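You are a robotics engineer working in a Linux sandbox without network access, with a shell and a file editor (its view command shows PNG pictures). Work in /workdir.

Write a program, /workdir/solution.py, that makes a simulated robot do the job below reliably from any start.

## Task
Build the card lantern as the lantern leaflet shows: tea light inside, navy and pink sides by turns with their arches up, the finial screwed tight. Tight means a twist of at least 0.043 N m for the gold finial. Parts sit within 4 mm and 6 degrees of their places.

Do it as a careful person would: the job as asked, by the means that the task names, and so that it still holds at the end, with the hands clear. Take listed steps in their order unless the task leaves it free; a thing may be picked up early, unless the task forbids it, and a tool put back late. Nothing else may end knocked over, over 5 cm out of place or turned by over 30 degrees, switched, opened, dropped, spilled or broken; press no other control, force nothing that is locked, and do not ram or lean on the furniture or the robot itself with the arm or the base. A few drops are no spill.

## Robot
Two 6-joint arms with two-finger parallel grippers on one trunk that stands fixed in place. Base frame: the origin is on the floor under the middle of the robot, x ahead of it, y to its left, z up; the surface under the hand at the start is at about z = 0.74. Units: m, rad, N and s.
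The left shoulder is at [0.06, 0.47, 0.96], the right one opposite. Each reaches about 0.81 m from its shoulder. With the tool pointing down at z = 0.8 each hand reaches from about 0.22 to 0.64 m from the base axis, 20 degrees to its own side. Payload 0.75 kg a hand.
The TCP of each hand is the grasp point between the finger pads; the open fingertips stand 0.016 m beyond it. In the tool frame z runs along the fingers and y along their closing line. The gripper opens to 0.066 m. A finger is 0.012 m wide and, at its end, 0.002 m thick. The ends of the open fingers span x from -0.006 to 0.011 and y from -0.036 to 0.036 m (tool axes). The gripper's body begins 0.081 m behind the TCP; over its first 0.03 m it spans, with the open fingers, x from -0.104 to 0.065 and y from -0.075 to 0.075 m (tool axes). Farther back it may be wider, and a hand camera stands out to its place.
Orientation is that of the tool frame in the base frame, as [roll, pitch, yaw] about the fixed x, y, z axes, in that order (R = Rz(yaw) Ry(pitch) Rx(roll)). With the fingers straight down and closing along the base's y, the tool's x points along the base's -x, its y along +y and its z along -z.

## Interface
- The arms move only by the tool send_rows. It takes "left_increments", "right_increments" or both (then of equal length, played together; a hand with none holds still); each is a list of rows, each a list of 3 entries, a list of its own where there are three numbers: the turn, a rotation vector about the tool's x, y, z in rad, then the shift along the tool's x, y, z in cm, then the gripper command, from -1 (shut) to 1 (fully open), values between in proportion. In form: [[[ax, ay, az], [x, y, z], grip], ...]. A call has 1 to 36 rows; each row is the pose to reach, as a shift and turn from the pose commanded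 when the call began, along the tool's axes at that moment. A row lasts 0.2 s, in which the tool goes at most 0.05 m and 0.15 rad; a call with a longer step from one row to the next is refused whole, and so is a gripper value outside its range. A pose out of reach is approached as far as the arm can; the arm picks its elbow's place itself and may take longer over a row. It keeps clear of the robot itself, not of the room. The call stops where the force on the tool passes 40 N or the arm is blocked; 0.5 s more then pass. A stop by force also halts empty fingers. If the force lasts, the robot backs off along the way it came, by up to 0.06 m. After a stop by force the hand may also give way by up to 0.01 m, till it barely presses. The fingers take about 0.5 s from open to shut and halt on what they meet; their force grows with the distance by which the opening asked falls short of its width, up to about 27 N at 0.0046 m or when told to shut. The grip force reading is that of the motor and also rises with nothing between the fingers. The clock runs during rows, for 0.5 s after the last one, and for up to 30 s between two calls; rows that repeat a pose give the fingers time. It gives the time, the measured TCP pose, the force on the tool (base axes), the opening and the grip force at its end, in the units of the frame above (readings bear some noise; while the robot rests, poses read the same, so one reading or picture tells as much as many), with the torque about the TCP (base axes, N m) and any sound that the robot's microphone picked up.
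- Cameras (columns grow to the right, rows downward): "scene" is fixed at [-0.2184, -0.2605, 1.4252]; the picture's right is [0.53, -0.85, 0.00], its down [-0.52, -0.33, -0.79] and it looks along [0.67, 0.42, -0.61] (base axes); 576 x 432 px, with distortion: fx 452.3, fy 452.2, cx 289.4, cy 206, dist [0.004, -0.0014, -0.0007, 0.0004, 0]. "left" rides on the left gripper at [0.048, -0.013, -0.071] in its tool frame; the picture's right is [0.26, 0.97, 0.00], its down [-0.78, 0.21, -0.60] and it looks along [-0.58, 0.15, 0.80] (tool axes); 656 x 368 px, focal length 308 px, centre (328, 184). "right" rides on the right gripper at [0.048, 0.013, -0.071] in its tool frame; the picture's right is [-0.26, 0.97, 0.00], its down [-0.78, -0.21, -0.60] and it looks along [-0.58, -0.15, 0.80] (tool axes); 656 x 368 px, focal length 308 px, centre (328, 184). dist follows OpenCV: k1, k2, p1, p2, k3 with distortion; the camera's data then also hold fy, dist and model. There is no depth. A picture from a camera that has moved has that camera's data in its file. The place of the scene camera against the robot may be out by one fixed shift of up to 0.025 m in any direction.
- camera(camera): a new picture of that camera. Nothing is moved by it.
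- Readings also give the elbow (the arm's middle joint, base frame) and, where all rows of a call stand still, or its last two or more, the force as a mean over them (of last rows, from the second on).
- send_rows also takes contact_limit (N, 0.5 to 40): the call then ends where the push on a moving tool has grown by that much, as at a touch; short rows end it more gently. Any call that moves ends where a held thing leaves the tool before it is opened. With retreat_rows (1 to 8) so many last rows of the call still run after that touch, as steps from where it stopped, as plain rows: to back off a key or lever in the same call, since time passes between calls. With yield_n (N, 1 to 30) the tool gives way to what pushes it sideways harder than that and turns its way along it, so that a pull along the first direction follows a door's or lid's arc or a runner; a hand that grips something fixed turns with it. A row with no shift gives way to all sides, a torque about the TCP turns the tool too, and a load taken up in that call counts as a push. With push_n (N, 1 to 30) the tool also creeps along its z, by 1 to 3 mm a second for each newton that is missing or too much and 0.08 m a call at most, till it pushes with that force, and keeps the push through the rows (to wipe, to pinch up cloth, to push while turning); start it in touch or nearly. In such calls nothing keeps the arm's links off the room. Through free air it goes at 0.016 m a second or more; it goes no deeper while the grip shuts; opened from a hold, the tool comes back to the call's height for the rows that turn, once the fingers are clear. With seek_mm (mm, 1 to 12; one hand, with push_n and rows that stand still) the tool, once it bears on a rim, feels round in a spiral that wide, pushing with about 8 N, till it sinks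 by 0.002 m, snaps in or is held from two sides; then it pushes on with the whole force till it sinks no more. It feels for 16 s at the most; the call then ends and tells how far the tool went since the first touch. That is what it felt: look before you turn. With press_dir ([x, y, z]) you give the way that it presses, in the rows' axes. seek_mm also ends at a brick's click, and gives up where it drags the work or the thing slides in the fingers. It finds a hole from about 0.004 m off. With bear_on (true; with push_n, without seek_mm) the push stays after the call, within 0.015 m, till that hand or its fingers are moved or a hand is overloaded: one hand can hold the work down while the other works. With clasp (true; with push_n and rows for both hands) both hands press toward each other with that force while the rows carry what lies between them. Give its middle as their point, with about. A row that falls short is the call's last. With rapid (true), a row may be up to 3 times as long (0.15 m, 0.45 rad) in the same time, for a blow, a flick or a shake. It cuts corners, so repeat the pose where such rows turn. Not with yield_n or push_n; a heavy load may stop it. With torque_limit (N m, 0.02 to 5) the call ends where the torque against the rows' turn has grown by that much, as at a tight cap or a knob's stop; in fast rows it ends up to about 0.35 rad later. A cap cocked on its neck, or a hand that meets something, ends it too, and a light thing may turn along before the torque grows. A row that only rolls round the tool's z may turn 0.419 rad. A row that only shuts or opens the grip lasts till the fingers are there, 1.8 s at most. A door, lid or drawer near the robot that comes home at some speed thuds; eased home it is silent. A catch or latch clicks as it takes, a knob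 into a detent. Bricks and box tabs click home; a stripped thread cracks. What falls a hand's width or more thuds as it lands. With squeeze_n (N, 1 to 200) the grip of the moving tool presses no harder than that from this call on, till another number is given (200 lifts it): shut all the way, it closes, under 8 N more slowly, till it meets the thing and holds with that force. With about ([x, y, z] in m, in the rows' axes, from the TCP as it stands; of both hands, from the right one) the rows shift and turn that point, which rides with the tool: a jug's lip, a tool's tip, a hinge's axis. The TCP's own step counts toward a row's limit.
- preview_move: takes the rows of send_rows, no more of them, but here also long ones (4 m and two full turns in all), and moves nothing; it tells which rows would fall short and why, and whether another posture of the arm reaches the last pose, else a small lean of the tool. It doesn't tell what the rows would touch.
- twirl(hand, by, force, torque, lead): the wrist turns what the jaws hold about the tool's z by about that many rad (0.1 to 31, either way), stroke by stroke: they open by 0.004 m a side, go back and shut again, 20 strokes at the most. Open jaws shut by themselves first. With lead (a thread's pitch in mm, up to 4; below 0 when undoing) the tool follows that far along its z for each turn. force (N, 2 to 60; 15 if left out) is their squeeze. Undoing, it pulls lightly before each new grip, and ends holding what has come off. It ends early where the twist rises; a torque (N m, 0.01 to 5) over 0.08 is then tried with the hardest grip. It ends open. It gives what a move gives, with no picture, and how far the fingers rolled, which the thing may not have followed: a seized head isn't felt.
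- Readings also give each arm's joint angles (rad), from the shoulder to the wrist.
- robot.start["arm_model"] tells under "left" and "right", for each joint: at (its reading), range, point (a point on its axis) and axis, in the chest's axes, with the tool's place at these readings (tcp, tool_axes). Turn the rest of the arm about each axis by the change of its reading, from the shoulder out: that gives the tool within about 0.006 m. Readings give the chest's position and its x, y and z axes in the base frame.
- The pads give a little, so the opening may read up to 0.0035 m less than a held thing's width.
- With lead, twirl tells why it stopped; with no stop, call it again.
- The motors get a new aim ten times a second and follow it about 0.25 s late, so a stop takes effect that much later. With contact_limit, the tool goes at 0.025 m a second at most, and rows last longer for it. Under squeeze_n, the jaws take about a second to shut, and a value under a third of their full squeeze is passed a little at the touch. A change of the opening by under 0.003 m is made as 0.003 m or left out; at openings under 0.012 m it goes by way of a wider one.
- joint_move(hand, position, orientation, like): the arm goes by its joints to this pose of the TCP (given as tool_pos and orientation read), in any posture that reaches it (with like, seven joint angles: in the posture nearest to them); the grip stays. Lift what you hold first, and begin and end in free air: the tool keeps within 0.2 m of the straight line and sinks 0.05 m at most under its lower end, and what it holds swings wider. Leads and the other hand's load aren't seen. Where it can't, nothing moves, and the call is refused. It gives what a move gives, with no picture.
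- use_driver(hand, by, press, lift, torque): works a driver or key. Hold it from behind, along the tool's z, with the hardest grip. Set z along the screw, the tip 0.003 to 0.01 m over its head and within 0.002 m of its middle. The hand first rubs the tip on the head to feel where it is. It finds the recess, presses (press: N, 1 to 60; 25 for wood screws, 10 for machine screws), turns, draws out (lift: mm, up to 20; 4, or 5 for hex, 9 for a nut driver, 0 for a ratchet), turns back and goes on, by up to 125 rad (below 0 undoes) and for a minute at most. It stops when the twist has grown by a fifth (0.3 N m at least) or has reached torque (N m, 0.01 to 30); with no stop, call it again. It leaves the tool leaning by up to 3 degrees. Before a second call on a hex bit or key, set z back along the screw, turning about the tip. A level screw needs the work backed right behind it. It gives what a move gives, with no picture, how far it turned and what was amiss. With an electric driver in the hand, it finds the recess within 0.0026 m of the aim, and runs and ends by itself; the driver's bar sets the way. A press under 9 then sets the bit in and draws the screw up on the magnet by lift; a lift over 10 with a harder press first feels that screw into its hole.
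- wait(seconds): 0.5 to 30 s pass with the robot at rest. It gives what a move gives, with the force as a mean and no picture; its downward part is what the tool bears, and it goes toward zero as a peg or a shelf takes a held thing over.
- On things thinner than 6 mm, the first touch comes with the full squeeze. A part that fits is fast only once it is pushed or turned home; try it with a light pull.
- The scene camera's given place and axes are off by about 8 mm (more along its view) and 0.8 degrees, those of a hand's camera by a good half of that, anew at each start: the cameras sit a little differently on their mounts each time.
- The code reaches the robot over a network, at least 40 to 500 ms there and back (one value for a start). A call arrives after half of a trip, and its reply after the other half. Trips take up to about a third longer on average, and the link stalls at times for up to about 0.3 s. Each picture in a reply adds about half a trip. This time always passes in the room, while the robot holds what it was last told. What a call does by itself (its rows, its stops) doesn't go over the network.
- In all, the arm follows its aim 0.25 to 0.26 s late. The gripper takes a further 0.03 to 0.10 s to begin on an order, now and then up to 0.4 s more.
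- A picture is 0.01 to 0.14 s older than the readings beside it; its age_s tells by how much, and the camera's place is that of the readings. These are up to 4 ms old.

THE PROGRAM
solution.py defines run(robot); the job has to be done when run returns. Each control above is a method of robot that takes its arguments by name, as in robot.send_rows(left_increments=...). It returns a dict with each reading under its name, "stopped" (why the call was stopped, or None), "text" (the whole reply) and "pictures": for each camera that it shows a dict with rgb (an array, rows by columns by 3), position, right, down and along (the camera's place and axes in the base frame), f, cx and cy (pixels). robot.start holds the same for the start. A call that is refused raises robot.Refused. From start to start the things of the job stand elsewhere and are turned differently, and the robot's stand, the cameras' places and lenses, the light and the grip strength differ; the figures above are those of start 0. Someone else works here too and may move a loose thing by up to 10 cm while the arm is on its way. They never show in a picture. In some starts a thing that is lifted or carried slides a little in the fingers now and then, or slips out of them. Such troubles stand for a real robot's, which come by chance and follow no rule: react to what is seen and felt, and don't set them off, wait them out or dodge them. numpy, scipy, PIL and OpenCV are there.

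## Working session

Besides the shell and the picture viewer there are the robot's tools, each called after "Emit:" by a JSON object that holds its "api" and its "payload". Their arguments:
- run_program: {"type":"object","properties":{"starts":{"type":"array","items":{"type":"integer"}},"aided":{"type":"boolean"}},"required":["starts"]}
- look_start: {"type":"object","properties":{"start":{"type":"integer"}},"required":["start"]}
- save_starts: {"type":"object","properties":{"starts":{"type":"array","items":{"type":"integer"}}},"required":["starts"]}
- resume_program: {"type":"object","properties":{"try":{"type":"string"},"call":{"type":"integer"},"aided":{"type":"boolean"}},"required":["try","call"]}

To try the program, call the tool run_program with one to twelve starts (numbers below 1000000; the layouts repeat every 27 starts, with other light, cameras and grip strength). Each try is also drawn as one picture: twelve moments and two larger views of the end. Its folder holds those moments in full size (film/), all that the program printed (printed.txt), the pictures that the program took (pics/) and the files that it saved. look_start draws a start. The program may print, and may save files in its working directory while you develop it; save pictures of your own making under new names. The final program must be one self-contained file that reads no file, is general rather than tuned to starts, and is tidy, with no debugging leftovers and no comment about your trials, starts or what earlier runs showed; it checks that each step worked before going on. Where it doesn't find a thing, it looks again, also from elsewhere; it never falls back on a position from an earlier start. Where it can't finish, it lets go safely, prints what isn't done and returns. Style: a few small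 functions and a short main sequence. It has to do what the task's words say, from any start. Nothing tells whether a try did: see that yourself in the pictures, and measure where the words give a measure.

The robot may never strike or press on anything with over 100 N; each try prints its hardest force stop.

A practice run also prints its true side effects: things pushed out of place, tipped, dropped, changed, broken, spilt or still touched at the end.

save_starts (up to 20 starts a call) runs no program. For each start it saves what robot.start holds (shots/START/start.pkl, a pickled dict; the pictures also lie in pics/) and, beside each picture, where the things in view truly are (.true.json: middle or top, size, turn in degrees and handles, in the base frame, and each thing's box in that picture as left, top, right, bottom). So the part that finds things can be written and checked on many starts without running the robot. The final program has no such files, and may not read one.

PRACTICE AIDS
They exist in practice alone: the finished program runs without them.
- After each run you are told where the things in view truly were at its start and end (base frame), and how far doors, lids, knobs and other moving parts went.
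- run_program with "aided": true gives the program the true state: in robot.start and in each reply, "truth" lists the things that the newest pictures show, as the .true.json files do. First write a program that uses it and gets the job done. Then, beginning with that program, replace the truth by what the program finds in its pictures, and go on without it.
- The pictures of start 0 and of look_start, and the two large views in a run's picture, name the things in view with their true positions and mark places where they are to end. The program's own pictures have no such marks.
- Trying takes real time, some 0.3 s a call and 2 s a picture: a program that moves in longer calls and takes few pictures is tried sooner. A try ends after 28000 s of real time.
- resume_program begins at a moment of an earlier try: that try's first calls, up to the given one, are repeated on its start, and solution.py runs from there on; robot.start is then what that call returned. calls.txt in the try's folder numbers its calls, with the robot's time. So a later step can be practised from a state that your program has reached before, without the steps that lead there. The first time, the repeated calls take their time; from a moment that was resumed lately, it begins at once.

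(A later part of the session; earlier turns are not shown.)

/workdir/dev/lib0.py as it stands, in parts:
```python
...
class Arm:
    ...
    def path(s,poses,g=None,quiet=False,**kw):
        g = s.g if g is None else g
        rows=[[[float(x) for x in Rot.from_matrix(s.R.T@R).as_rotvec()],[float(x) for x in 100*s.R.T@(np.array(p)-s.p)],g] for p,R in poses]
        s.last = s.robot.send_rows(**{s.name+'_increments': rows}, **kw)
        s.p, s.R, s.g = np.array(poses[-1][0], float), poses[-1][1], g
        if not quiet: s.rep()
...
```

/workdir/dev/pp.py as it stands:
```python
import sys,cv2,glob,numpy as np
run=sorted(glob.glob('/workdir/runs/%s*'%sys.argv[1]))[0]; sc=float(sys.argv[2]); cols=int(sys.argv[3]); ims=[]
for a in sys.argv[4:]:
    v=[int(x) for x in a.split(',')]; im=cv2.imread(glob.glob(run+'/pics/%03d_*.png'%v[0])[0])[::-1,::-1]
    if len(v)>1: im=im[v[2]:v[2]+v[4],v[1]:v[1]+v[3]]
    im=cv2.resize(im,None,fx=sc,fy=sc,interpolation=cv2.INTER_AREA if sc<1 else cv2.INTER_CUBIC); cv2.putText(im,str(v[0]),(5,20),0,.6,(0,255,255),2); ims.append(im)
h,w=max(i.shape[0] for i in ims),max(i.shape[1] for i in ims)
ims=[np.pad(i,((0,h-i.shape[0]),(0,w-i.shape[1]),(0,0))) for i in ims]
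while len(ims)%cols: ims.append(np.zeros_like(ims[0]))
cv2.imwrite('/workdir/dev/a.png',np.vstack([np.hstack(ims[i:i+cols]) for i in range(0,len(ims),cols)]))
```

```bash
cd /workdir; cat src/3_vision.py
```

```text
# ------------------------------------------------------------------ estimation

class World:
    """A Kalman filter over the poses of the things and the errors of the arms and cameras."""

    def __init__(self):
        self.x, self.P = np.zeros(0), np.zeros((0, 0))
        self.things, self.arms, self.board, self.plinth, self.plan = [], [], None, None, None

    def states(self, sigmas):
        index = len(self.x) + np.arange(len(sigmas))
        self.x, self.P = np.pad(self.x, (0, len(index))), np.pad(self.P, (0, len(index)))
        self.loosen(index, sigmas)
        return index

    def loosen(self, index, sigmas, keep=0.):
        """Forgets all but the share `keep` of these states and adds the doubt `sigmas`."""
        self.P = self.P.copy()
        self.x[index] *= keep
        self.P[index] *= keep
        self.P[:, index] *= keep
        self.P[index, index] += np.square(sigmas)

    def relative(self, a, b):
        """The pose of b in a, and how it changes with the states."""
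        A, B = a.pose(self.x), b.pose(self.x)
        T, J = inv(A) @ B, np.zeros((6, len(self.x)))
        in_a, in_b = set(a.depends()), set(b.depends())
        for i in in_a | in_b:
            x = self.x.copy()
            x[i] += 1e-5
            D = inv(T) @ inv(a.pose(x) if i in in_a else A) @ (b.pose(x) if i in in_b else B) / 1e-5
            J[:, i] = *D[:3, 3], D[2, 1], D[0, 2], D[1, 0]
        return T, J

    def covariance(self, a, b):
        J = self.relative(a, b)[1]
        return J @ self.P @ J.T

    def gain(self, J, H, P):
        return P @ J.T @ np.linalg.inv(np.eye(6) + H @ J @ P @ J.T)

    def fuse(self, a, b, seen, H, pull):
        """Takes in a pose of b in a, with the curvature H and the slope `pull` of its likelihood."""
        prior = self.x
        for _ in range(3):
            T, J = self.relative(a, b)
            K = self.gain(J, H, self.P)
            self.x = prior + K @ (pull + H @ (untwist(inv(T) @ seen) + J @ (self.x - prior)))
        self.P = self.P - K @ H @ J @ self.P
        self.P = (self.P + self.P.T) / 2

    def named(self, name, parent=None):
        return [t for t in self.things if t.name == name and parent in (None, t.parent)]

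    def placed(self, without=()):
        return [(t.shape, t.pose()) for t in self.things if t not in without and (t.parent or t is self.board)]


def doubt(mm, degrees):
    return np.r_[np.broadcast_to(mm, 3), np.broadcast_to(degrees, 3) * DEG]


class Node:
    """A frame with an uncertain pose in its parent's frame."""

    def __init__(self, world, parent, rest, sigmas):
        self.world, self.parent, self.rest, self.index = world, parent, rest, world.states(sigmas)

    def depends(self):
        return [*self.index, *(self.parent.depends() if self.parent else [])]

    def local(self, x=None):
        return self.rest @ twist((self.world.x if x is None else x)[self.index])

    def pose(self, x=None):
        return (self.parent.pose(x) if self.parent else EYE) @ self.local(x)

    def attach(self, parent, rest, sigmas):
        self.parent, self.rest = parent, rest
        self.world.loosen(self.index, sigmas)


class Thing(Node):
    """A part of the kit. It has no parent while its place is not known."""

    failures, fell = 0, False

    def __init__(self, world, name, shape, parent=None, rest=EYE, sigmas=np.zeros(6)):
        super().__init__(world, parent, rest, sigmas)
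        self.name, self.shape, self.source = name, shape, (parent, rest)
        world.things.append(self)

    def loose(self):
        """Whether it lies free on the board; the posts and sides stand in holders."""
        return self.parent is self.world.board and self.shape not in (POST, CARD)

    def put_back(self):
        """Takes it to be where it was picked up."""
        self.attach(*self.source, doubt([1, 1, 0.5], [1, 1.5, 2]))

    def leeway(self):
        """The states by which it can slide, in the fingers or on the board, and how far."""
        if self.loose():
            return self.index, doubt([7, 7, 0], [0, 0, 6])
        for arm in self.world.arms:
            if arm.held is self:
                return arm.pads.index, doubt([5, 0.2, 5], [1, 6, 1])
        return None

    def turn(self, R):
        """Turns the thing's frame by one of its symmetries."""
        world, A = self.world, np.kron(np.eye(2), R[:3, :3].T)
        self.rest, world.x[self.index] = self.rest @ R, A @ world.x[self.index]
        world.P[self.index] = A @ world.P[self.index]
        world.P[:, self.index] = world.P[:, self.index] @ A.T


class Lens:
    """Projects the edges of shapes into a camera's picture."""

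    def __init__(self, focal, centre, size):
        self.focal, self.centre, self.size = focal, np.array(centre) - 0.5, np.array(size)

    def project(self, points):
        return self.focal * points[..., :2] / np.maximum(points[..., 2:], 1) + self.centre

    def samples(self, shape, T, step=3.):
        """Points on the edges that face the camera: (edge, point, pixel, normal in the picture)."""
        a, b, n1, n2 = np.split(shape.edges[:, :12], 4, 1)
        view = inv(T)[:3, 3] - (a + b) / 2
        front1, front2 = (view * n1).sum(1) > 0, (view * n2).sum(1) > 0
        A, B = apply(T, a), apply(T, b)
        length = np.clip(norm(self.project(A) - self.project(B)), 1e-3, 600)
        shown = np.where(shape.edges[:, 12] > 0, front1 != front2, front1 | front2) & (length > 1.5)
        count = shown * np.clip((length - 3) // step, 1, 120 // step).astype(int)
        edge = np.repeat(np.arange(len(a)), count)
        rank = np.arange(len(edge)) - np.repeat(np.cumsum(count) - count, count)
        t = 0.5 + ((rank + 0.5) / count[edge] - 0.5) * np.maximum(1 - 3 / length[edge], 0)
        points = a[edge] + (b - a)[edge] * t[:, None]
        seen = apply(T, points)
        pixels = self.project(seen)
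        along = unit(self.project(seen + 1e-3 * (B - A)[edge]) - pixels)
        keep = (seen[:, 2] > 20) & (pixels > 4).all(1) & (pixels < self.size - 5).all(1)
        return edge[keep], points[keep], pixels[keep], along[keep, ::-1] * [-1, 1]

    def flow(self, T, points):
        """How the pixels of points move with a small twist of their thing."""
        p = apply(T, points)
        slope = np.concatenate([np.broadcast_to(np.eye(2), (len(p), 2, 2)), -p[:, :2, None] / p[:, 2:, None]], 2)
        return self.focal / p[:, 2:, None] * slope @ T[:3, :3] @ lever(points)

    def visible(self, shape, T, others, step=3.):
        """The samples that neither the shape itself nor `others` (in the camera's frame) hide."""
        found = self.samples(shape, T, step)
        points, eye = apply(T, found[1]), np.zeros(3)
        keep = ~Bulk([(shape, T)]).hides(points, eye)
        keep[keep] = ~others.hides(points[keep], eye)
        return [v[keep] for v in found]

    def slack(self, shape, T, edge, points):
        """How many pixels the real edges may lie off these samples."""
        return shape.edges[edge, 13] * self.focal / apply(T, points)[:, 2]

    def weights(self, shape, T, edge, points, pixels, normals):
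        """The weight of each sample: none where edges crowd, and little for each of many on one edge."""
        apart = pixels[:, None] - pixels
        across, along = (apart * normals[:, None]).sum(2), (apart * normals[:, None, ::-1] * [1, -1]).sum(2)
        crowded = ((np.abs(across) < 2.2) & (np.abs(along) < 2) & (np.abs(normals @ normals.T) > 0.98)
                   & (edge[:, None] != edge)).any(1)
        bias = 0.1 ** 2 + self.slack(shape, T, edge, points) ** 2
        return np.where(crowded, 0.03, 1) / (0.2 ** 2 + bias * np.bincount(edge)[edge])


def colours(rgb):
    """Names the colour of each pixel; the palette holds log(r / g), log(b / g) and log(g) against the mat's."""
    r, g, b = np.log(cv2.GaussianBlur(rgb, (0, 0), 0.8) + 6).transpose(2, 0, 1)
    tint, glare = np.dstack([r - g, b - g, g]), g > np.log(235)
    green = cv2.GaussianBlur(np.where((g > 4) & ~glare, 3 * g - 2 * r - b, -0.3), (0, 0), 2)
    mat = green > np.percentile(green, 99.3) - 0.1
    tint -= np.clip(np.median(tint[mat], 0), (-0.35, -0.3, 4.2), (0.05, 0.1, 5.4))
    distances = norm((tint[:, :, None] - PALETTE) * [1, 1, 0.2])
    distances[glare, GREEN] = np.inf
    return distances.argmin(2)


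class Picture:
    """One picture, in which the things' edges are found and their poses measured."""

    def __init__(self, camera, data):
        rgb, focal, centre = np.ascontiguousarray(data['rgb']), data['f'], (data['cx'], data['cy'])
        if 'dist' in data:
            given = np.array([[focal, 0, centre[0]], [0, data['fy'], centre[1]], [0, 0, 1]])
            wanted = np.array([[focal, 0, centre[0]], [0, focal, centre[1]], [0, 0, 1]])
            rgb = cv2.undistort(rgb, given, np.array(data['dist']), None, wanted)
        self.camera, self.world, self.rgb = camera, camera.world, rgb.astype('f')
        self.lens = Lens(focal, centre, rgb.shape[1::-1])
        self.linear = 200 * (self.rgb / 200) ** 2.2
        soft = cv2.GaussianBlur(self.rgb, (0, 0), 0.8)
        gx, gy = cv2.Sobel(soft, -1, 1, 0) / 8, cv2.Sobel(soft, -1, 0, 1) / 8
        xx, xy, yy = (gx * gx).sum(2), (gx * gy).sum(2), (gy * gy).sum(2)
        strength, angle = np.sqrt(xx + yy), np.arctan2(2 * xy, xx - yy)
        strength = strength ** 2 / (strength ** 2 + 7 ** 2)
        self.oriented = np.dstack([strength * np.exp(4 * np.cos(angle - k * np.pi / 4) - 4)
                                   for k in range(8)]).astype('f')
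        self.blurred, self.colours = {}, np.pad(colours(self.rgb), 1, constant_values=BLACK)

    def pixels(self, points):
        """The rows and columns of points in the padded map of colours."""
        u = np.clip(self.lens.project(apply(inv(self.camera.pose()), points)) + 1.5, 0, self.lens.size + 1).astype(int)
        return u[..., 1], u[..., 0]

    def shows(self, thing):
        """The colours where the thing should be in view."""
        points = apply(thing.pose(), thing.shape.core)
        found = self.colours[self.pixels(points)]
        return found[(found != BLACK) & ~self.others(thing).hides(apply(inv(self.camera.pose()), points), np.zeros(3))]

    def lacks(self, thing):
        """Whether the thing's edges should be in view and are not."""
        return 0 < self.fit(thing, thing.shape, self.others(thing))[0] < 0.35

    def locate(self):
        """Puts the board roughly where its green mat and wooden plinth fit the colours best."""
        places = np.mgrid[240:760:4, -700:700:4, MAT_HEIGHT:MAT_HEIGHT + 1][..., 0].transpose(1, 2, 0)
        seen, found = self.colours[self.pixels(places)], []
        green = (seen == GREEN).astype('f') - np.isin(seen, (WOOD, WHITE))
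        for yaw in np.arange(-30, 31, 2) * DEG:
            pattern = np.zeros((201, 201), 'f')
            for outline, value in ((1.1 * MAT, -1), (MAT, 1), (hexagon(70), -2)):
                cv2.fillConvexPoly(pattern, (outline @ rz(-yaw)[:2, :2] / 4 + 100.5)[:, ::-1].astype('i'), value)
            score = cv2.filter2D(green, -1, pattern, borderType=cv2.BORDER_CONSTANT) * (places[..., 0] > 380)
            found.append((score.max(), shift(*places.reshape(-1, 3)[score.argmax()]) @ rz(yaw)))
        self.world.board.attach(None, max(found, key=lambda f: f[0])[1], doubt([20, 20, 3], [0.1, 0.1, 1.5]))

    def patch(self, thing, height):
        """The place on the mat that is most like the thing in colour and size, and its score. Wood may shine white."""
        board, shape, free = self.world.board, thing.shape, self.colours.astype('uint8')
        for other, T in self.world.placed([thing, board]):
            corners = np.c_[self.pixels(apply(T, other.points))[::-1]].astype('i')
            cv2.fillConvexPoly(free, cv2.convexHull(corners), BLACK)
        if shape.colour == WOOD:
            free[free == WHITE] = WOOD
        places = np.mgrid[-225:126 - shape.radius():4, -310:311:4, height:height + 0.5].reshape(3, -1).T
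        places = places[Bulk([(BOARD, EYE)]).distance(places) > shape.radius() / 2]
        core, rim = [free[self.pixels(apply(board.pose(), places[:, None] + p))]
                     for p in (shape.core[::2], np.c_[ngon(shape.radius() + 5, 24), np.full(24, 8)])]
        score = (np.where(core == shape.colour, 1, -0.5 * (core != BLACK)).mean(1)
                 + 0.4 * np.where(rim == GREEN, 1, -1 * (rim == shape.colour)).mean(1))
        trace(' spot', thing.name, '%.2f' % score.max(), places[score.argmax()])
        return places[score.argmax()], score.max()

    def spot(self, thing):
        """Searches the mat for the thing, which may lie askew after a fall; tells whether it was measured there."""
        world, size = self.world, thing.shape.radius()
        if thing.shape.colour is None:
            return False
        before = thing.parent, thing.rest, world.x.copy(), world.P
        for height, tilt, least in [(0, 0.2, 0.7), (size / 6, 4, 0.55)][:2 if thing.fell else 1]:
            place, score = self.patch(thing, height)
            if score > least:
                thing.attach(world.board, shift(*place),
                             doubt([4 + size / 10, 4 + size / 10, 0.2 + height / 2], [tilt, tilt, 17]))
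                if self.measure(thing, 0.55):
                    return True
        thing.parent, thing.rest, world.x, world.P = before
        return False

    def evidence(self, pixels, normals, blur):
        """How much of an edge of the right direction lies near these pixels."""
        if blur not in self.blurred:
            near = cv2.GaussianBlur(self.oriented, (0, 0), blur)
            self.blurred[blur] = np.pad(np.sqrt(near * (0.6 + blur) / 1.6), ((1, 1), (1, 1), (0, 0)))
        way = np.round(np.arctan2(normals[:, 1], normals[:, 0]) * 8 / np.pi).astype(int) % 8
        u = np.clip(pixels + 1.5, 0, self.lens.size + 1).astype(int)
        return self.blurred[blur][u[..., 1], u[..., 0], way]

    def offsets(self, pixels, normals, reach):
        """How far along each normal the nearest clear edge lies; nan where there is none."""
        s = np.arange(-reach - 2, reach + 2.1, 0.5)
        line = pixels[:, None] + normals[:, None] * s[:, None]
        side = normals[:, None, ::-1] * [1, -1]
        profile = sum(cv2.remap(self.linear, (line + k * side).astype('f'), None, cv2.INTER_CUBIC)
                      for k in (-1, 0, 1)) / 3
        g = 2 * norm(gaussian_filter1d(profile, 1.2, axis=1, order=1))
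        contrast = (g / np.sqrt(np.maximum(norm(profile), 4)))[:, 1:-1]
        a, b, c = g[:, :-2], g[:, 1:-1], g[:, 2:]
        at = s[1:-1] + 0.25 * np.clip((a - c) / np.minimum(a - 2 * b + c, -1e-6), -2, 2)
        score = ((b > a) & (b >= c) & (contrast > 0.3) & (np.abs(at) <= reach)) \
            * np.sqrt(np.minimum(contrast, 2)) * np.exp(-(at / reach) ** 2)
        best = score.argmax(1)[:, None]
        return np.where(score.max(1) > 0, np.take_along_axis(at, best, 1)[:, 0], np.nan)

    def search(self, shape, T, S, others):
        """Likely poses within the doubt S round T, by annealing a swarm on the edge evidence."""
        _, points, pixels, normals = self.lens.visible(shape, T, others)
        if len(points) < 12:
            return []
        some = RNG.permutation(len(points))[:250]
        points, normals, root = points[some], normals[some], np.linalg.cholesky(S + 1e-12 * np.eye(6))
        J = (normals[:, None] @ self.lens.flow(T, points))[:, 0]
        _, spread, axes = np.linalg.svd(J @ root, full_matrices=False)
        spread, root = spread / np.sqrt(len(points)), root @ axes.T
        if norm(spread) < 0.7:
            return [T]
        swarm = RNG.normal(size=(1500, 6)) * 1.3
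        for blur in [b for b in (8, 8, 4, 4, 2, 2) if b < 0.6 * norm(spread)] + [1, 1, 0.5]:
            moves = swarm @ root.T
            turns = T[:3, :3] @ Rotation.from_rotvec(moves[:, 3:]).as_matrix()
            turned = points.astype('f') @ turns.swapaxes(1, 2).astype('f')
            pixels = self.lens.project(turned + apply(T, moves[:, :3])[:, None].astype('f'))
            score = self.evidence(pixels, normals, blur).mean(1) - 0.003 * (swarm ** 2).sum(1)
            best = swarm[np.argsort(-score)[:50]]
            jitter = RNG.normal(size=(1000, 6)) * np.minimum(0.6 * blur / (spread + 1e-9), 0.5)
            swarm = np.r_[best, np.tile(best, (20, 1)) + jitter]
        picks = [best[0]]
        for pick in [np.zeros(6), *best]:
            if len(picks) < 4 and min(norm((pick - p) * spread) for p in picks) > 1.5:
                picks.append(pick)
        return [T @ twist(root @ p) for p in picks]

    def refine(self, shape, T, expected, S, others):
        """Fits the edges closely.

        Gives the share of them found (less for a far pose), the pose, and the curvature and slope of its likelihood.
        """
        stiff = np.linalg.inv(S + 1e-12 * np.eye(6))
        for reach in (3.5, 2.5, 2):
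            edge, points, pixels, normals = self.lens.visible(shape, T, others)
            if len(points) < 12:
                return 0, T, None, None
            found, slack = self.offsets(pixels, normals, reach), self.lens.slack(shape, T, edge, points)
            weight = self.lens.weights(shape, T, edge, points, pixels, normals) * np.isfinite(found)
            aims = pixels + np.nan_to_num(found)[:, None] * normals
            for _ in range(3):
                miss = ((aims - self.lens.project(apply(T, points))) * normals).sum(1)
                J = (normals[:, None] @ self.lens.flow(T, points))[:, 0]
                WJ = J.T * weight / (1 + (miss / np.hypot(0.3 * reach - 0.25, slack)) ** 2)
                step = np.linalg.solve(WJ @ J + stiff, WJ @ miss + stiff @ untwist(inv(T) @ expected))
                T = T @ twist(step)
        good = np.isfinite(found) * np.exp(-(miss / np.hypot(0.8, slack / 2)) ** 2)
        off = untwist(inv(expected) @ T)
        return good.mean() - 0.002 * off @ stiff @ off, T, WJ @ J, WJ @ (miss - J @ step)

    def others(self, thing):
        placed = self.world.placed([thing]) + [part for arm in self.world.arms for part in arm.parts()]
        back = inv(self.camera.pose())
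        return Bulk([(shape, back @ T) for shape, T in placed])

    def fit(self, node, shape, others):
        T, J = self.world.relative(self.camera, node)
        S = J @ self.world.P @ J.T
        fits = [self.refine(shape, start, T, S, others) for start in self.search(shape, T, S, others)]
        share, *fit = max(fits, key=lambda f: f[0], default=[0])
        trace('fit', self, node, share, T, S, fit)
        return share, fit

    def fingertips(self):
        """Measures by the open fingertips how the camera sits on its hand."""
        share, fit = self.fit(self.camera.parent, OPEN_TIPS, Bulk([(LINK, shift(z=-1000))]))
        if share > 0.65:
            self.world.fuse(self.camera, self.camera.parent, *fit)

    def measure(self, thing, least=0.5, slid=True):
        """Measures the thing's pose, also if it has slid unnoticed; tells whether it was seen."""
        if thing.parent is None and thing is not self.world.board:
            return False
        world, others = self.world, self.others(thing)
        share, fit = self.fit(thing, thing.shape, others)
        if slid and 0 < share < 0.75 and thing.leeway():
            before = world.P
            world.loosen(*thing.leeway(), 1)
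            wider = self.fit(thing, thing.shape, others)
            if wider[0] > max(share + 0.1, least + 0.1):
                share, fit = wider
            else:
                world.P = before
        if share >= least:
            world.fuse(self.camera, thing, *fit)
        return share >= least
```

```bash
cd /workdir; ls runs/071_start428/pics | grep png | tr '\n' ' ' | cut -d' ' -f 55-85; python dev/pp.py 071_start428 0.8 3 356 360 362 364 368 371 382 383 386
```

```text
312_right.png 317_right.png 319_right.png 321_right.png 325_right.png 328_right.png 341_left.png 345_left.png 347_left.png 349_left.png 353_left.png 356_right.png 365_left.png 370_left.png 372_left.png 374_left.png 378_left.png 380_right.png 390_left.png 402_right.png 407_right.png 409_right.png 411_right.png 415_right.png 418_left.png 430_left.png 431_left.png 434_left.png 436_left.png 438_left.png 440_left.pngTraceback (most recent call last):
  File "/workdir/dev/pp.py", line 4, in <module>
    v=[int(x) for x in a.split(',')]; im=cv2.imread(glob.glob(run+'/pics/%03d_*.png'%v[0])[0])[::-1,::-1]
                                                    ~~~~~~~~~~~~~~~~~~~~~~~~~~~~~~~~~~~~~~^^^
IndexError: list index out of range
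```

View /workdir/dev/a.png

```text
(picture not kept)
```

```bash
cd /workdir; python dev/pp.py 071_start428 0.75 3 411 415 418 430 431 434 436 438 440 && echo ok; sed -n 1,400p src/5_*.py | grep -n "def \|class " | head -60; ls src
```

```text
ok
4:def pointing(azimuth, tilt):
9:def partner(arm):
13:def load(arm, tool):
17:def body(arm, q, opening=None):
21:def surroundings(arm, without=(), other=True):
28:def strain(q):
36:def between(a, b, step):
42:def route(arm, goal, margin=25.):
47:    def free(a, b):
54:    def exits(q):
63:    def length(way):
77:def home(arm):
81:def travel(arm, goal, make_room=True):
102:def information(lens, T, shape, others):
111:def views(arm, focus, clear):
124:def station(arms, things, clear=None, elsewhere=False):
132:    def outlook(arm, q):
1_geometry.py
2_parts.py
3_vision.py
4_arm.py
5_plan.py
6_hands.py
7_steps.py
8_main.py
```

View /workdir/dev/a.png

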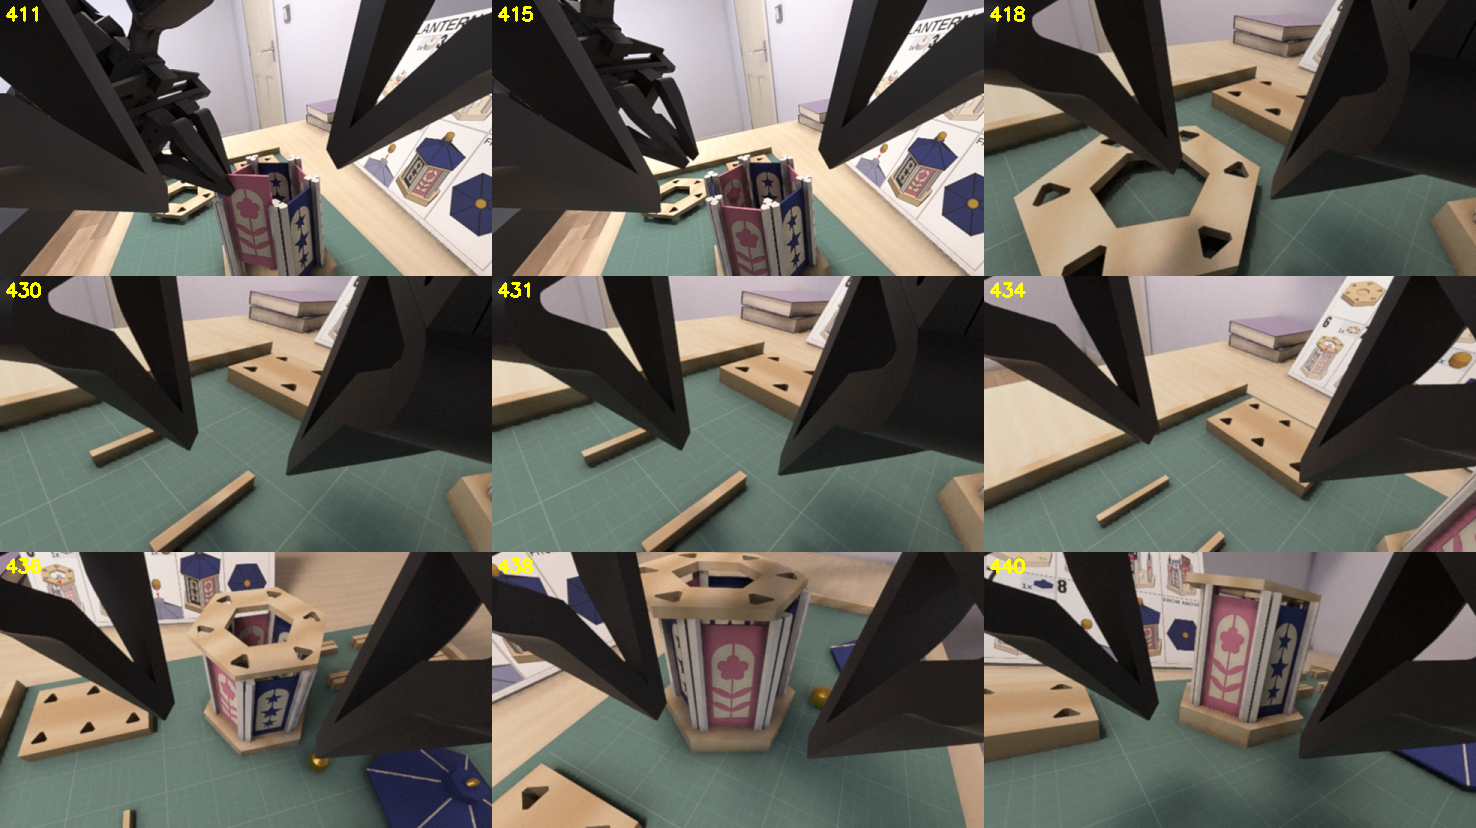

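```bash
cd /workdir; sed -n '/^class Arm/,$p' src/4_arm.py; sed -n 36,100p src/5_plan.py; grep -n "RING\|CROWN" src/2_parts.py
```

```text
class Arm(Node):
    """One arm. As a node it is the true tool frame, which lies off the readings."""

    def __init__(self, world, robot, side):
        super().__init__(world, None, EYE, doubt(0.5, 0.12))
        self.robot, self.side, self.sign = robot, side, 1 if side == 'left' else -1
        self.chain = Chain(1000 * np.array(robot.start['chest position']) + [60, 470 * self.sign, 0])
        self.offset, self.flex = world.states(np.array([1.5, 1.5, 1.5, 3.5, 2, 2]) * DEG), world.states([1.] * 4)
        self.camera = Node(world, self, HAND_CAMERA[side], doubt([3, 3, 6], 0.5))
        self.pads = Node(world, self, EYE, doubt(0, 0))
        self.q, self.held, self.exact = None, None, False
        self.way, self.trim = np.ones(6), np.zeros((2, 6))
        self.read(robot.start)
        self.command, self.grip = self.chain.tool(self.q - self.chain.sag(self.q)), self.opening / 33 - 1
        world.arms.append(self)

    def read(self, reply):
        turn = Rotation.from_euler('xyz', reply[self.side + '_orientation']).as_matrix()
        rough = np.array(reply[self.side + '_joint angles'])[[0, 1, 3, 4, 5, 6]] * self.mirror()
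        q = self.chain.solve(frame(turn, 1000 * np.array(reply[self.side + '_tool_pos'])), rough)
        q = rough if q is None or np.abs(q - rough).max() > 0.03 else q
        if self.q is not None:
            keep = np.exp(-0.005 - norm(q - self.q))
            self.world.loosen(self.index, doubt(0.5, 0.12) * np.sqrt(1 - keep ** 2), keep)
        self.q, self.opening = q, 1000 * reply[self.side + '_opening']

    def mirror(self):
        return np.array([-self.sign, 1, 1, -self.sign, 1, -self.sign])

    def depends(self):
        return [*self.index, *self.offset, *self.flex]

    def error(self, q, x):
        return x[self.offset] + self.chain.sag(q) * [0, *x[self.flex], 0]

    def pose(self, x=None, q=None):
        x, q = self.world.x if x is None else x, self.q if q is None else q
        return self.chain.tool(q + self.error(q, x)) @ self.local(x)

    def parts(self, q=None, opening=None):
        q = self.q if q is None else q
        upper, fore, tool = self.chain.links(q + self.error(q, self.world.x))
        opening = self.opening if opening is None else opening
        return hand_parts(tool @ self.local(), opening) + [(LINK, upper), (LINK, fore)]

    def reach(self, T, near=None):
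        """The readings at which the tool truly is at T, or None."""
        q = self.chain.solve(T @ inv(self.local()), np.array([0, 0, 0, 0, 1, 0]) if near is None else near)
        if q is None:
            return None
        q = q - self.error(q, self.world.x)
        return q if (q > Chain.LOW).all() and (q < Chain.HIGH).all() else None

    def line(self, start, end, near, step=8.):
        """Joint angles along the straight way between two tool poses, or None."""
        move, path = untwist(inv(start) @ end), [near]
        count = int(max(norm(move[:3]) / step, norm(move[3:]) / 0.06)) + 1
        for k in range(1, count + 1):
            q = self.reach(start @ twist(move * k / count), path[-1])
            if q is None or np.abs(q - path[-1]).max() > 0.45:
                return None
            path.append(q)
        return path[1:]

    def take(self, reply):
        for arm in self.world.arms:
            arm.read(reply)
        trace('reply', self, reply)
        return reply

    def send(self, commands):
        """Plays commanded tool poses as rows."""
        poses = [self.command]
        for T in commands:
            start, move = poses[-1], untwist(inv(poses[-1]) @ T)
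            count = int(max(norm(move[:3]) / 48, norm(move[3:]) / 0.149)) + 1
            poses += [start @ twist(move * (k + 1) / count) for k in range(count)]
        for k in range(1, len(poses), 36):
            moves = [untwist(inv(self.command) @ T).round(7) for T in poses[k:k + 36]]
            rows = [[m[3:].tolist(), (m[:3] / 10).tolist(), float(self.grip)] for m in moves]
            reply = self.take(self.robot.send_rows(**{self.side + '_increments': rows}))
            self.command = poses[k:k + 36][-1]
            if reply['stopped'] or any('out of reach' in key for key in reply):
                self.command, self.exact = self.chain.tool(self.q - self.chain.sag(self.q)), False
                if reply['stopped']:
                    raise Trouble(f'the {self.side} arm stopped: {reply["stopped"]}')
                return

    def aim(self, q):
        """The command that takes the arm to q against gravity and friction."""
        sag = self.chain.sag(q)
        friction = np.array([2.5, 8 + 340 * abs(sag[1]), 6, 3, 2.5, 3]) / 1000
        return self.chain.tool(q - sag + self.trim[0] + (friction + self.trim[1]) * self.way)

    def drive(self, path, free=True):
        """Follows joint angles, a row each. In free air, what it misses by trims the next moves."""
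        rows, furthest = [], self.q
        for q, ahead in zip(path, [*path[2:], path[-1], path[-1]]):
            back = ((furthest - ahead) * self.way > 0.002) & ((q - furthest) * self.way < 0.002)
            self.way = np.where(back, -self.way, self.way)
            furthest = np.where((q - furthest) * self.way > 0, q, furthest)
            rows.append(self.aim(q))
        trace('drive', self, path, free)
        self.send(rows)
        if free:
            error = np.clip(path[-1] - self.q, -0.02, 0.02)
            self.trim = np.clip(self.trim + [0.35 * error, 0.3 * error * self.way], -0.02, 0.02)

    def go(self, T, step=8., free=True):
        """Moves the tool straight to T."""
        path = self.line(self.pose(), T, self.q, step)
        if path is None:
            raise Trouble(f'the {self.side} arm cannot reach its aim')
        self.drive(path, free)

    def exert(self, q, point, force):
        """How far to command the joints beyond q for a force (N) at a point of the tool frame."""
        J = np.array([apply(self.chain.tool(q + d), point) - apply(self.chain.tool(q), point)
                      for d in 1e-5 * np.eye(6)])
        return Chain.SOFTNESS * (J @ force) / 10

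    def hold(self):
        """The pose of the held thing in the tool frame."""
        return self.pads.local() @ self.held.local()

    def miss(self, T, points):
        return norm(apply(self.pose(), points) - apply(T, points)).max()

    def settle(self, T, within=1.2, points=((0, 0, 0),), tries=4):
        """Moves to T and corrects until the points (tool frame) are that near their places."""
        for _ in range(tries):
            if self.miss(T, points) < within:
                break
            self.go(T)

    def jump(self, q):
        """Goes by the joints, which also makes the commanded pose known again."""
        self.command, self.exact, self.trim = self.chain.tool(q - self.chain.sag(q)), True, 0 * self.trim
        self.take(self.robot.joint_move(
            hand=self.side, position=(self.command[:3, 3] / 1000).tolist(),
            orientation=Rotation.from_matrix(self.command[:3, :3]).as_euler('xyz').tolist(),
            like=np.insert(q * self.mirror(), 2, 0).tolist()))

    def relax(self):
        """Stops pushing and pulling."""
        self.send([self.chain.tool(self.q - self.chain.sag(self.q))] * 2)

    def fingers(self, opening):
        before, self.grip = self.grip, float(np.clip(opening / 33 - 1, -1, 1))
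        if self.grip != before:
            self.send([self.command] * 2)

    def picture(self):
        return Picture(self.camera, self.robot.camera(camera=self.side)['pictures'][self.side])

def between(a, b, step):
    """Joint angles from a to b, so close that the hand moves by about `step` from one to the next."""
    count = int(np.abs(b - a) @ [550, 550, 450, 200, 250, 100] / step / 1.5) + 1
    return [a + (b - a) * k / count for k in range(1, count + 1)]


def route(arm, goal, margin=25.):
    """Joint angles to pass on a free way to the goal, or None."""
    room = surroundings(arm)
    ends = [(arm.pose(q=q)[:3, 3], room.gap(body(arm, q))) for q in (arm.q, goal)]

    def free(a, b):
        for q in sorted(between(a, b, 14), key=lambda _: RNG.random()):
            at = arm.pose(q=q)[:3, 3]
            if room.gap(body(arm, q)) < min(margin, *(0.7 * gap - 1 + 0.1 * norm(at - p) for p, gap in ends)):
                return False
        return True

    def exits(q):
        T, found = arm.pose(q=q), [q]
        back = unit((arm.chain.shoulder - T[:3, 3]) * [1, 1, 0])
        for up, far in ((60, 0), (50, 50), (130, 0), (130, 60), (20, 120), (130, 130), (220, 130)):
            via = arm.reach(shift(*(far * back + [0, 0, up])) @ T, q)
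            if via is not None and np.abs(via - q).max() < 1.5 and free(q, via):
                found.append(via)
        return found

    def length(way):
        return np.abs(np.diff(way, axis=0) * [3, 3, 2, 1, 1, 0.5]).max(1).sum()

    if free(arm.q, goal):
        return [goal]
    pairs = sorted(product(exits(arm.q), exits(goal)), key=lambda p: length([arm.q, *p, goal]))
    for middle in ([], [home(arm)]):
        for a, b in pairs:
            way = [a, *middle, b]
            if all(free(p, q) for p, q in zip(way, way[1:])):
                return [q for p, q in zip([arm.q, *way], [*way, goal]) if q is not p]
    return None


def home(arm):
    return arm.reach(shift(330, 330 * arm.sign, 1050) @ pointing(-25 * arm.sign, 15))


def travel(arm, goal, make_room=True):
    """Takes the arm through free air to these joint angles; the other one gives way if it has to."""
    if goal is None:
        raise Trouble(f'the {arm.side} arm cannot reach its aim')
    if not arm.exact:
        arm.jump(arm.q)
    crowded = Bulk(partner(arm).parts()).gap(body(arm, goal)) < 30
    way = None if crowded and make_room else route(arm, goal)
    if way is None and make_room:
        travel(partner(arm), home(partner(arm)), False)
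        way = route(arm, goal)
    if way is None:
        raise Trouble(f'no free way for the {arm.side} arm')
    trace('route', arm, way)
    arm.trim *= 0.3
    path = [q for a, b in zip([arm.q, *way], way) for q in [*between(a, b, 36), b]]
    arm.drive(path[:-1])
    if np.abs(arm.q - goal).max() > 0.3:
        arm.jump(goal)

9:RECESS, CROWN = shift(z=13), shift(z=PLINTH_TOP + CARD_HEIGHT)
13:RING_REST = shift(-117, 205, 9)
94:BOARD, PLINTH, POST, CARD, RING = board_shape(), plinth_shape(), post_shape(), card_shape(), ring_shape()
```

```bash
cd /workdir; for f in $(grep -l "held thing left" runs/0[4-7]*/printed.txt); do echo "$f: $(grep -A1 'Once more.*held thing left' $f | cut -c1-110 | tr '\n' '|')"; done; cat > dev/yawtrack.py <<'EOF'
import sys,glob,os
run=sorted(glob.glob('/workdir/runs/%s*'%sys.argv[1]))[0]
print(' '.join(os.path.basename(f)[:-4].replace('_left','l').replace('_right','r') for f in sorted(glob.glob(run+'/pics/*.png'))))
EOF
python dev/yawtrack.py 071_start429; sed -n '/^class Bulk/,/^def /p' src/1_geometry.py; sed -n 13,27p src/5_plan.py
```

```text
runs/054_start319/printed.txt: Once more, since the right arm stopped: stopped in row 7 (right hand): the held thing left the tool; the comma|The lantern is built.|
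runs/058_start325/printed.txt: Once more, since the left arm stopped: stopped in row 9 (left hand): the held thing left the tool; the command|Once more, since the crown ring is nowhere to be seen.|
runs/071_start428/printed.txt: Once more, since the left arm stopped: stopped in row 33 (left hand): the held thing left the tool; the comman|Once more, since the crown ring is nowhere to be seen.|
000l 000r 000_scene 009l 011l 014l 017l 020l 024r 026r 029r 031r 037l 038l 041l 044l 048l 056l 065l 069l 077l 089l 093l 102l 112l 115l 122l 132l 134l 141l 153l 155l 162l 173l 176l 184l 194l 197r 206l 210l 213l 215l 219l 221l 224l 227r 236r 238l 241r 252l 257l 259l 261l 265l 268r 276l 291r 296r 298r 300r 304r 307l 310l 313l 314l 317l 320l 332l 335r 345l 349l 351l 353l 357l 359r 368l 372l 374l 377l 381l 383r 392l 407r 411r 413r 415r 420r 423l 434r 436r 441r 446r 449r 456r 459l 462l 466l 471l 475l 482l 483l 485l 491l 494l 499l 504l 509l 514l 520l 525l 530l 535l 540l 546l 551l 556l 561l 566l 571l 577l 582l 587l 592l 593l 596l 598l 600l 602l 604l 606l 608l 610l 613l 616l 619l 621l 623l 625l 627l 629l 631l 633l 635l 638l 641l 644l 647l 650l 653l 655l 658l
class Bulk:
    """The solids of several shapes at their poses."""

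    def __init__(self, placed):
        solids = [s @ back for shape, T in placed for back in [inv(T)] for s in shape.solids]
        self.planes = np.vstack(solids).astype('f')
        self.starts = np.cumsum([0] + [len(s) for s in solids[:-1]])
        self.points = np.vstack([apply(T, shape.points) for shape, T in placed])

    def heights(self, points):
        return self.planes[:, :3] @ points.T.astype('f') + self.planes[:, 3:]

    def distance(self, points):
        return np.maximum.reduceat(self.heights(points), self.starts).min(0)

    def gap(self, other):
        def near(a, b):
            close = ((a.points > b.points.min(0) - 40) & (a.points < b.points.max(0) + 40)).all(1)
            return b.distance(a.points[close]).min(initial=40)
        return min(near(self, other), near(other, self))

    def hides(self, points, eye):
        a, b = self.heights(eye[None]) + 0.3, self.heights(points) + 0.3
        t = a / (a - b + np.float32(1e-9))
        enter = np.maximum.reduceat(np.where(a > 0, np.where(b > 0, 2, t), 0), self.starts)
        leave = np.minimum.reduceat(np.where((a <= 0) & (b > 0), t, 1), self.starts)
        return ((0 < enter) & (enter < leave)).any(0)

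def load(arm, tool):
    return [(arm.held.shape, tool @ arm.hold())] if arm.held else []


def body(arm, q, opening=None):
    return Bulk(arm.parts(q, opening) + load(arm, arm.pose(q=q)))


def surroundings(arm, without=(), other=True):
    """All that the arm must keep clear of."""
    world, mate = arm.world, partner(arm)
    placed = world.placed([arm.held, *without] + ([] if other else [mate.held]))
    return Bulk(placed + [(ROOM, world.board.pose())] + (mate.parts() if other else []))
```

View /workdir/runs/071_start429/film.png

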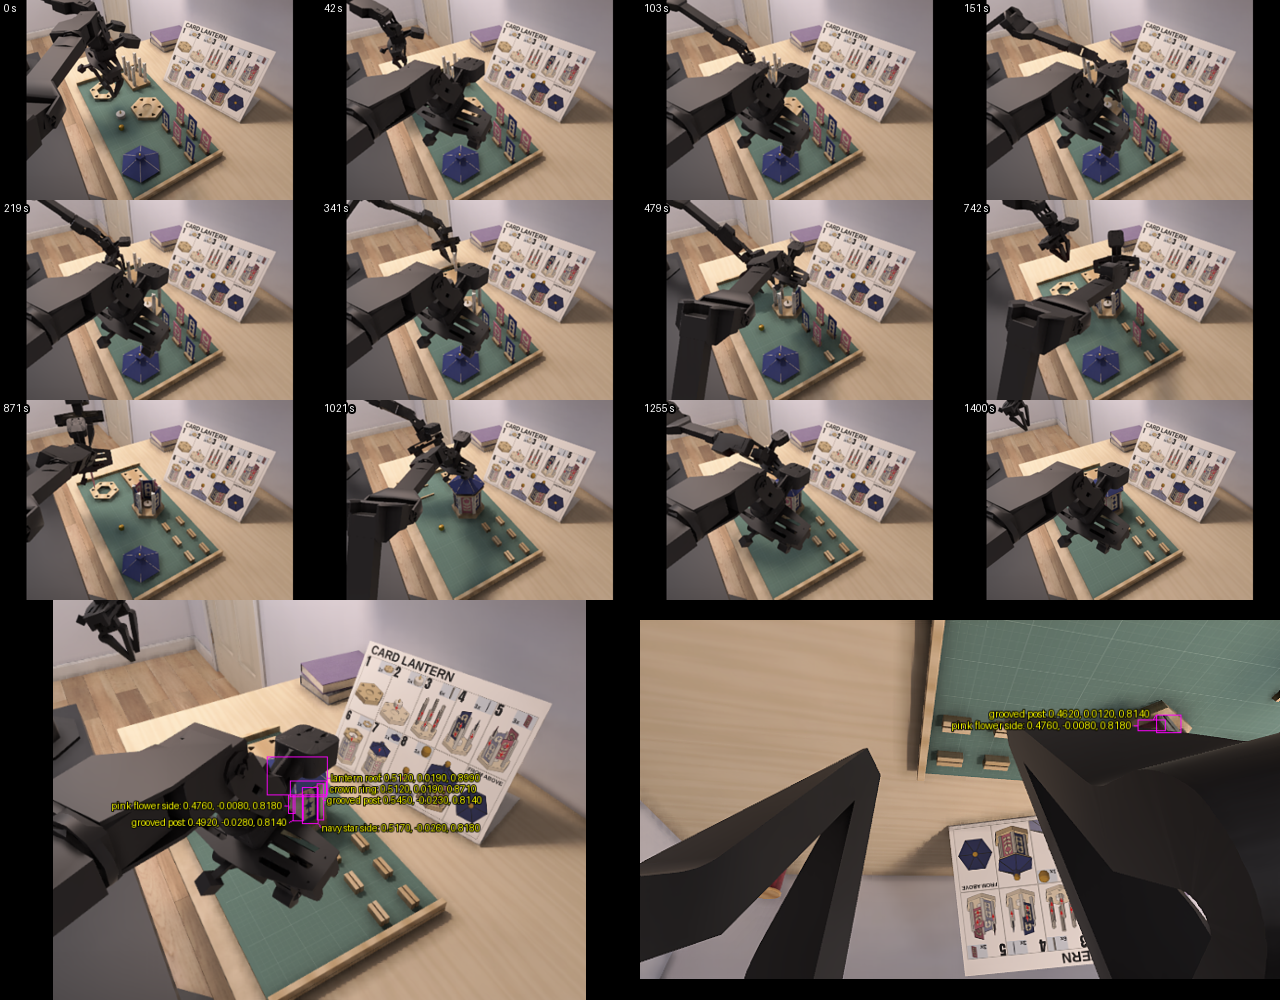

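```bash
cd /workdir; python dev/pp.py 071_start429 0.55 4 592 613 616 635 638 641 644 647 650 653 655 658 && echo ok; tail -32 runs/071_start429/calls.txt | tr '\n' ';'
```

```text
ok
572 1348.3 s camera;573 1350.1 s send_rows;574 1350.5 s camera;575 1352.3 s send_rows;576 1352.7 s camera;577 1354.4 s send_rows;578 1357.9 s send_rows;579 1358.2 s camera;580 1360.2 s send_rows;581 1362.0 s send_rows;582 1362.4 s camera;583 1365.2 s send_rows;584 1366.8 s send_rows;585 1367.2 s camera;586 1369.2 s send_rows;587 1370.9 s send_rows;588 1371.3 s camera;589 1374.1 s send_rows;590 1375.4 s send_rows;591 1375.7 s camera;592 1377.7 s send_rows;593 1379.4 s send_rows;594 1379.7 s camera;595 1381.5 s send_rows;596 1381.9 s camera;597 1384.7 s send_rows;598 1386.3 s send_rows;599 1386.6 s camera;600 1388.5 s send_rows;601 1390.9 s send_rows;602 1398.3 s send_rows;603 1399.4 s send_rows;
```

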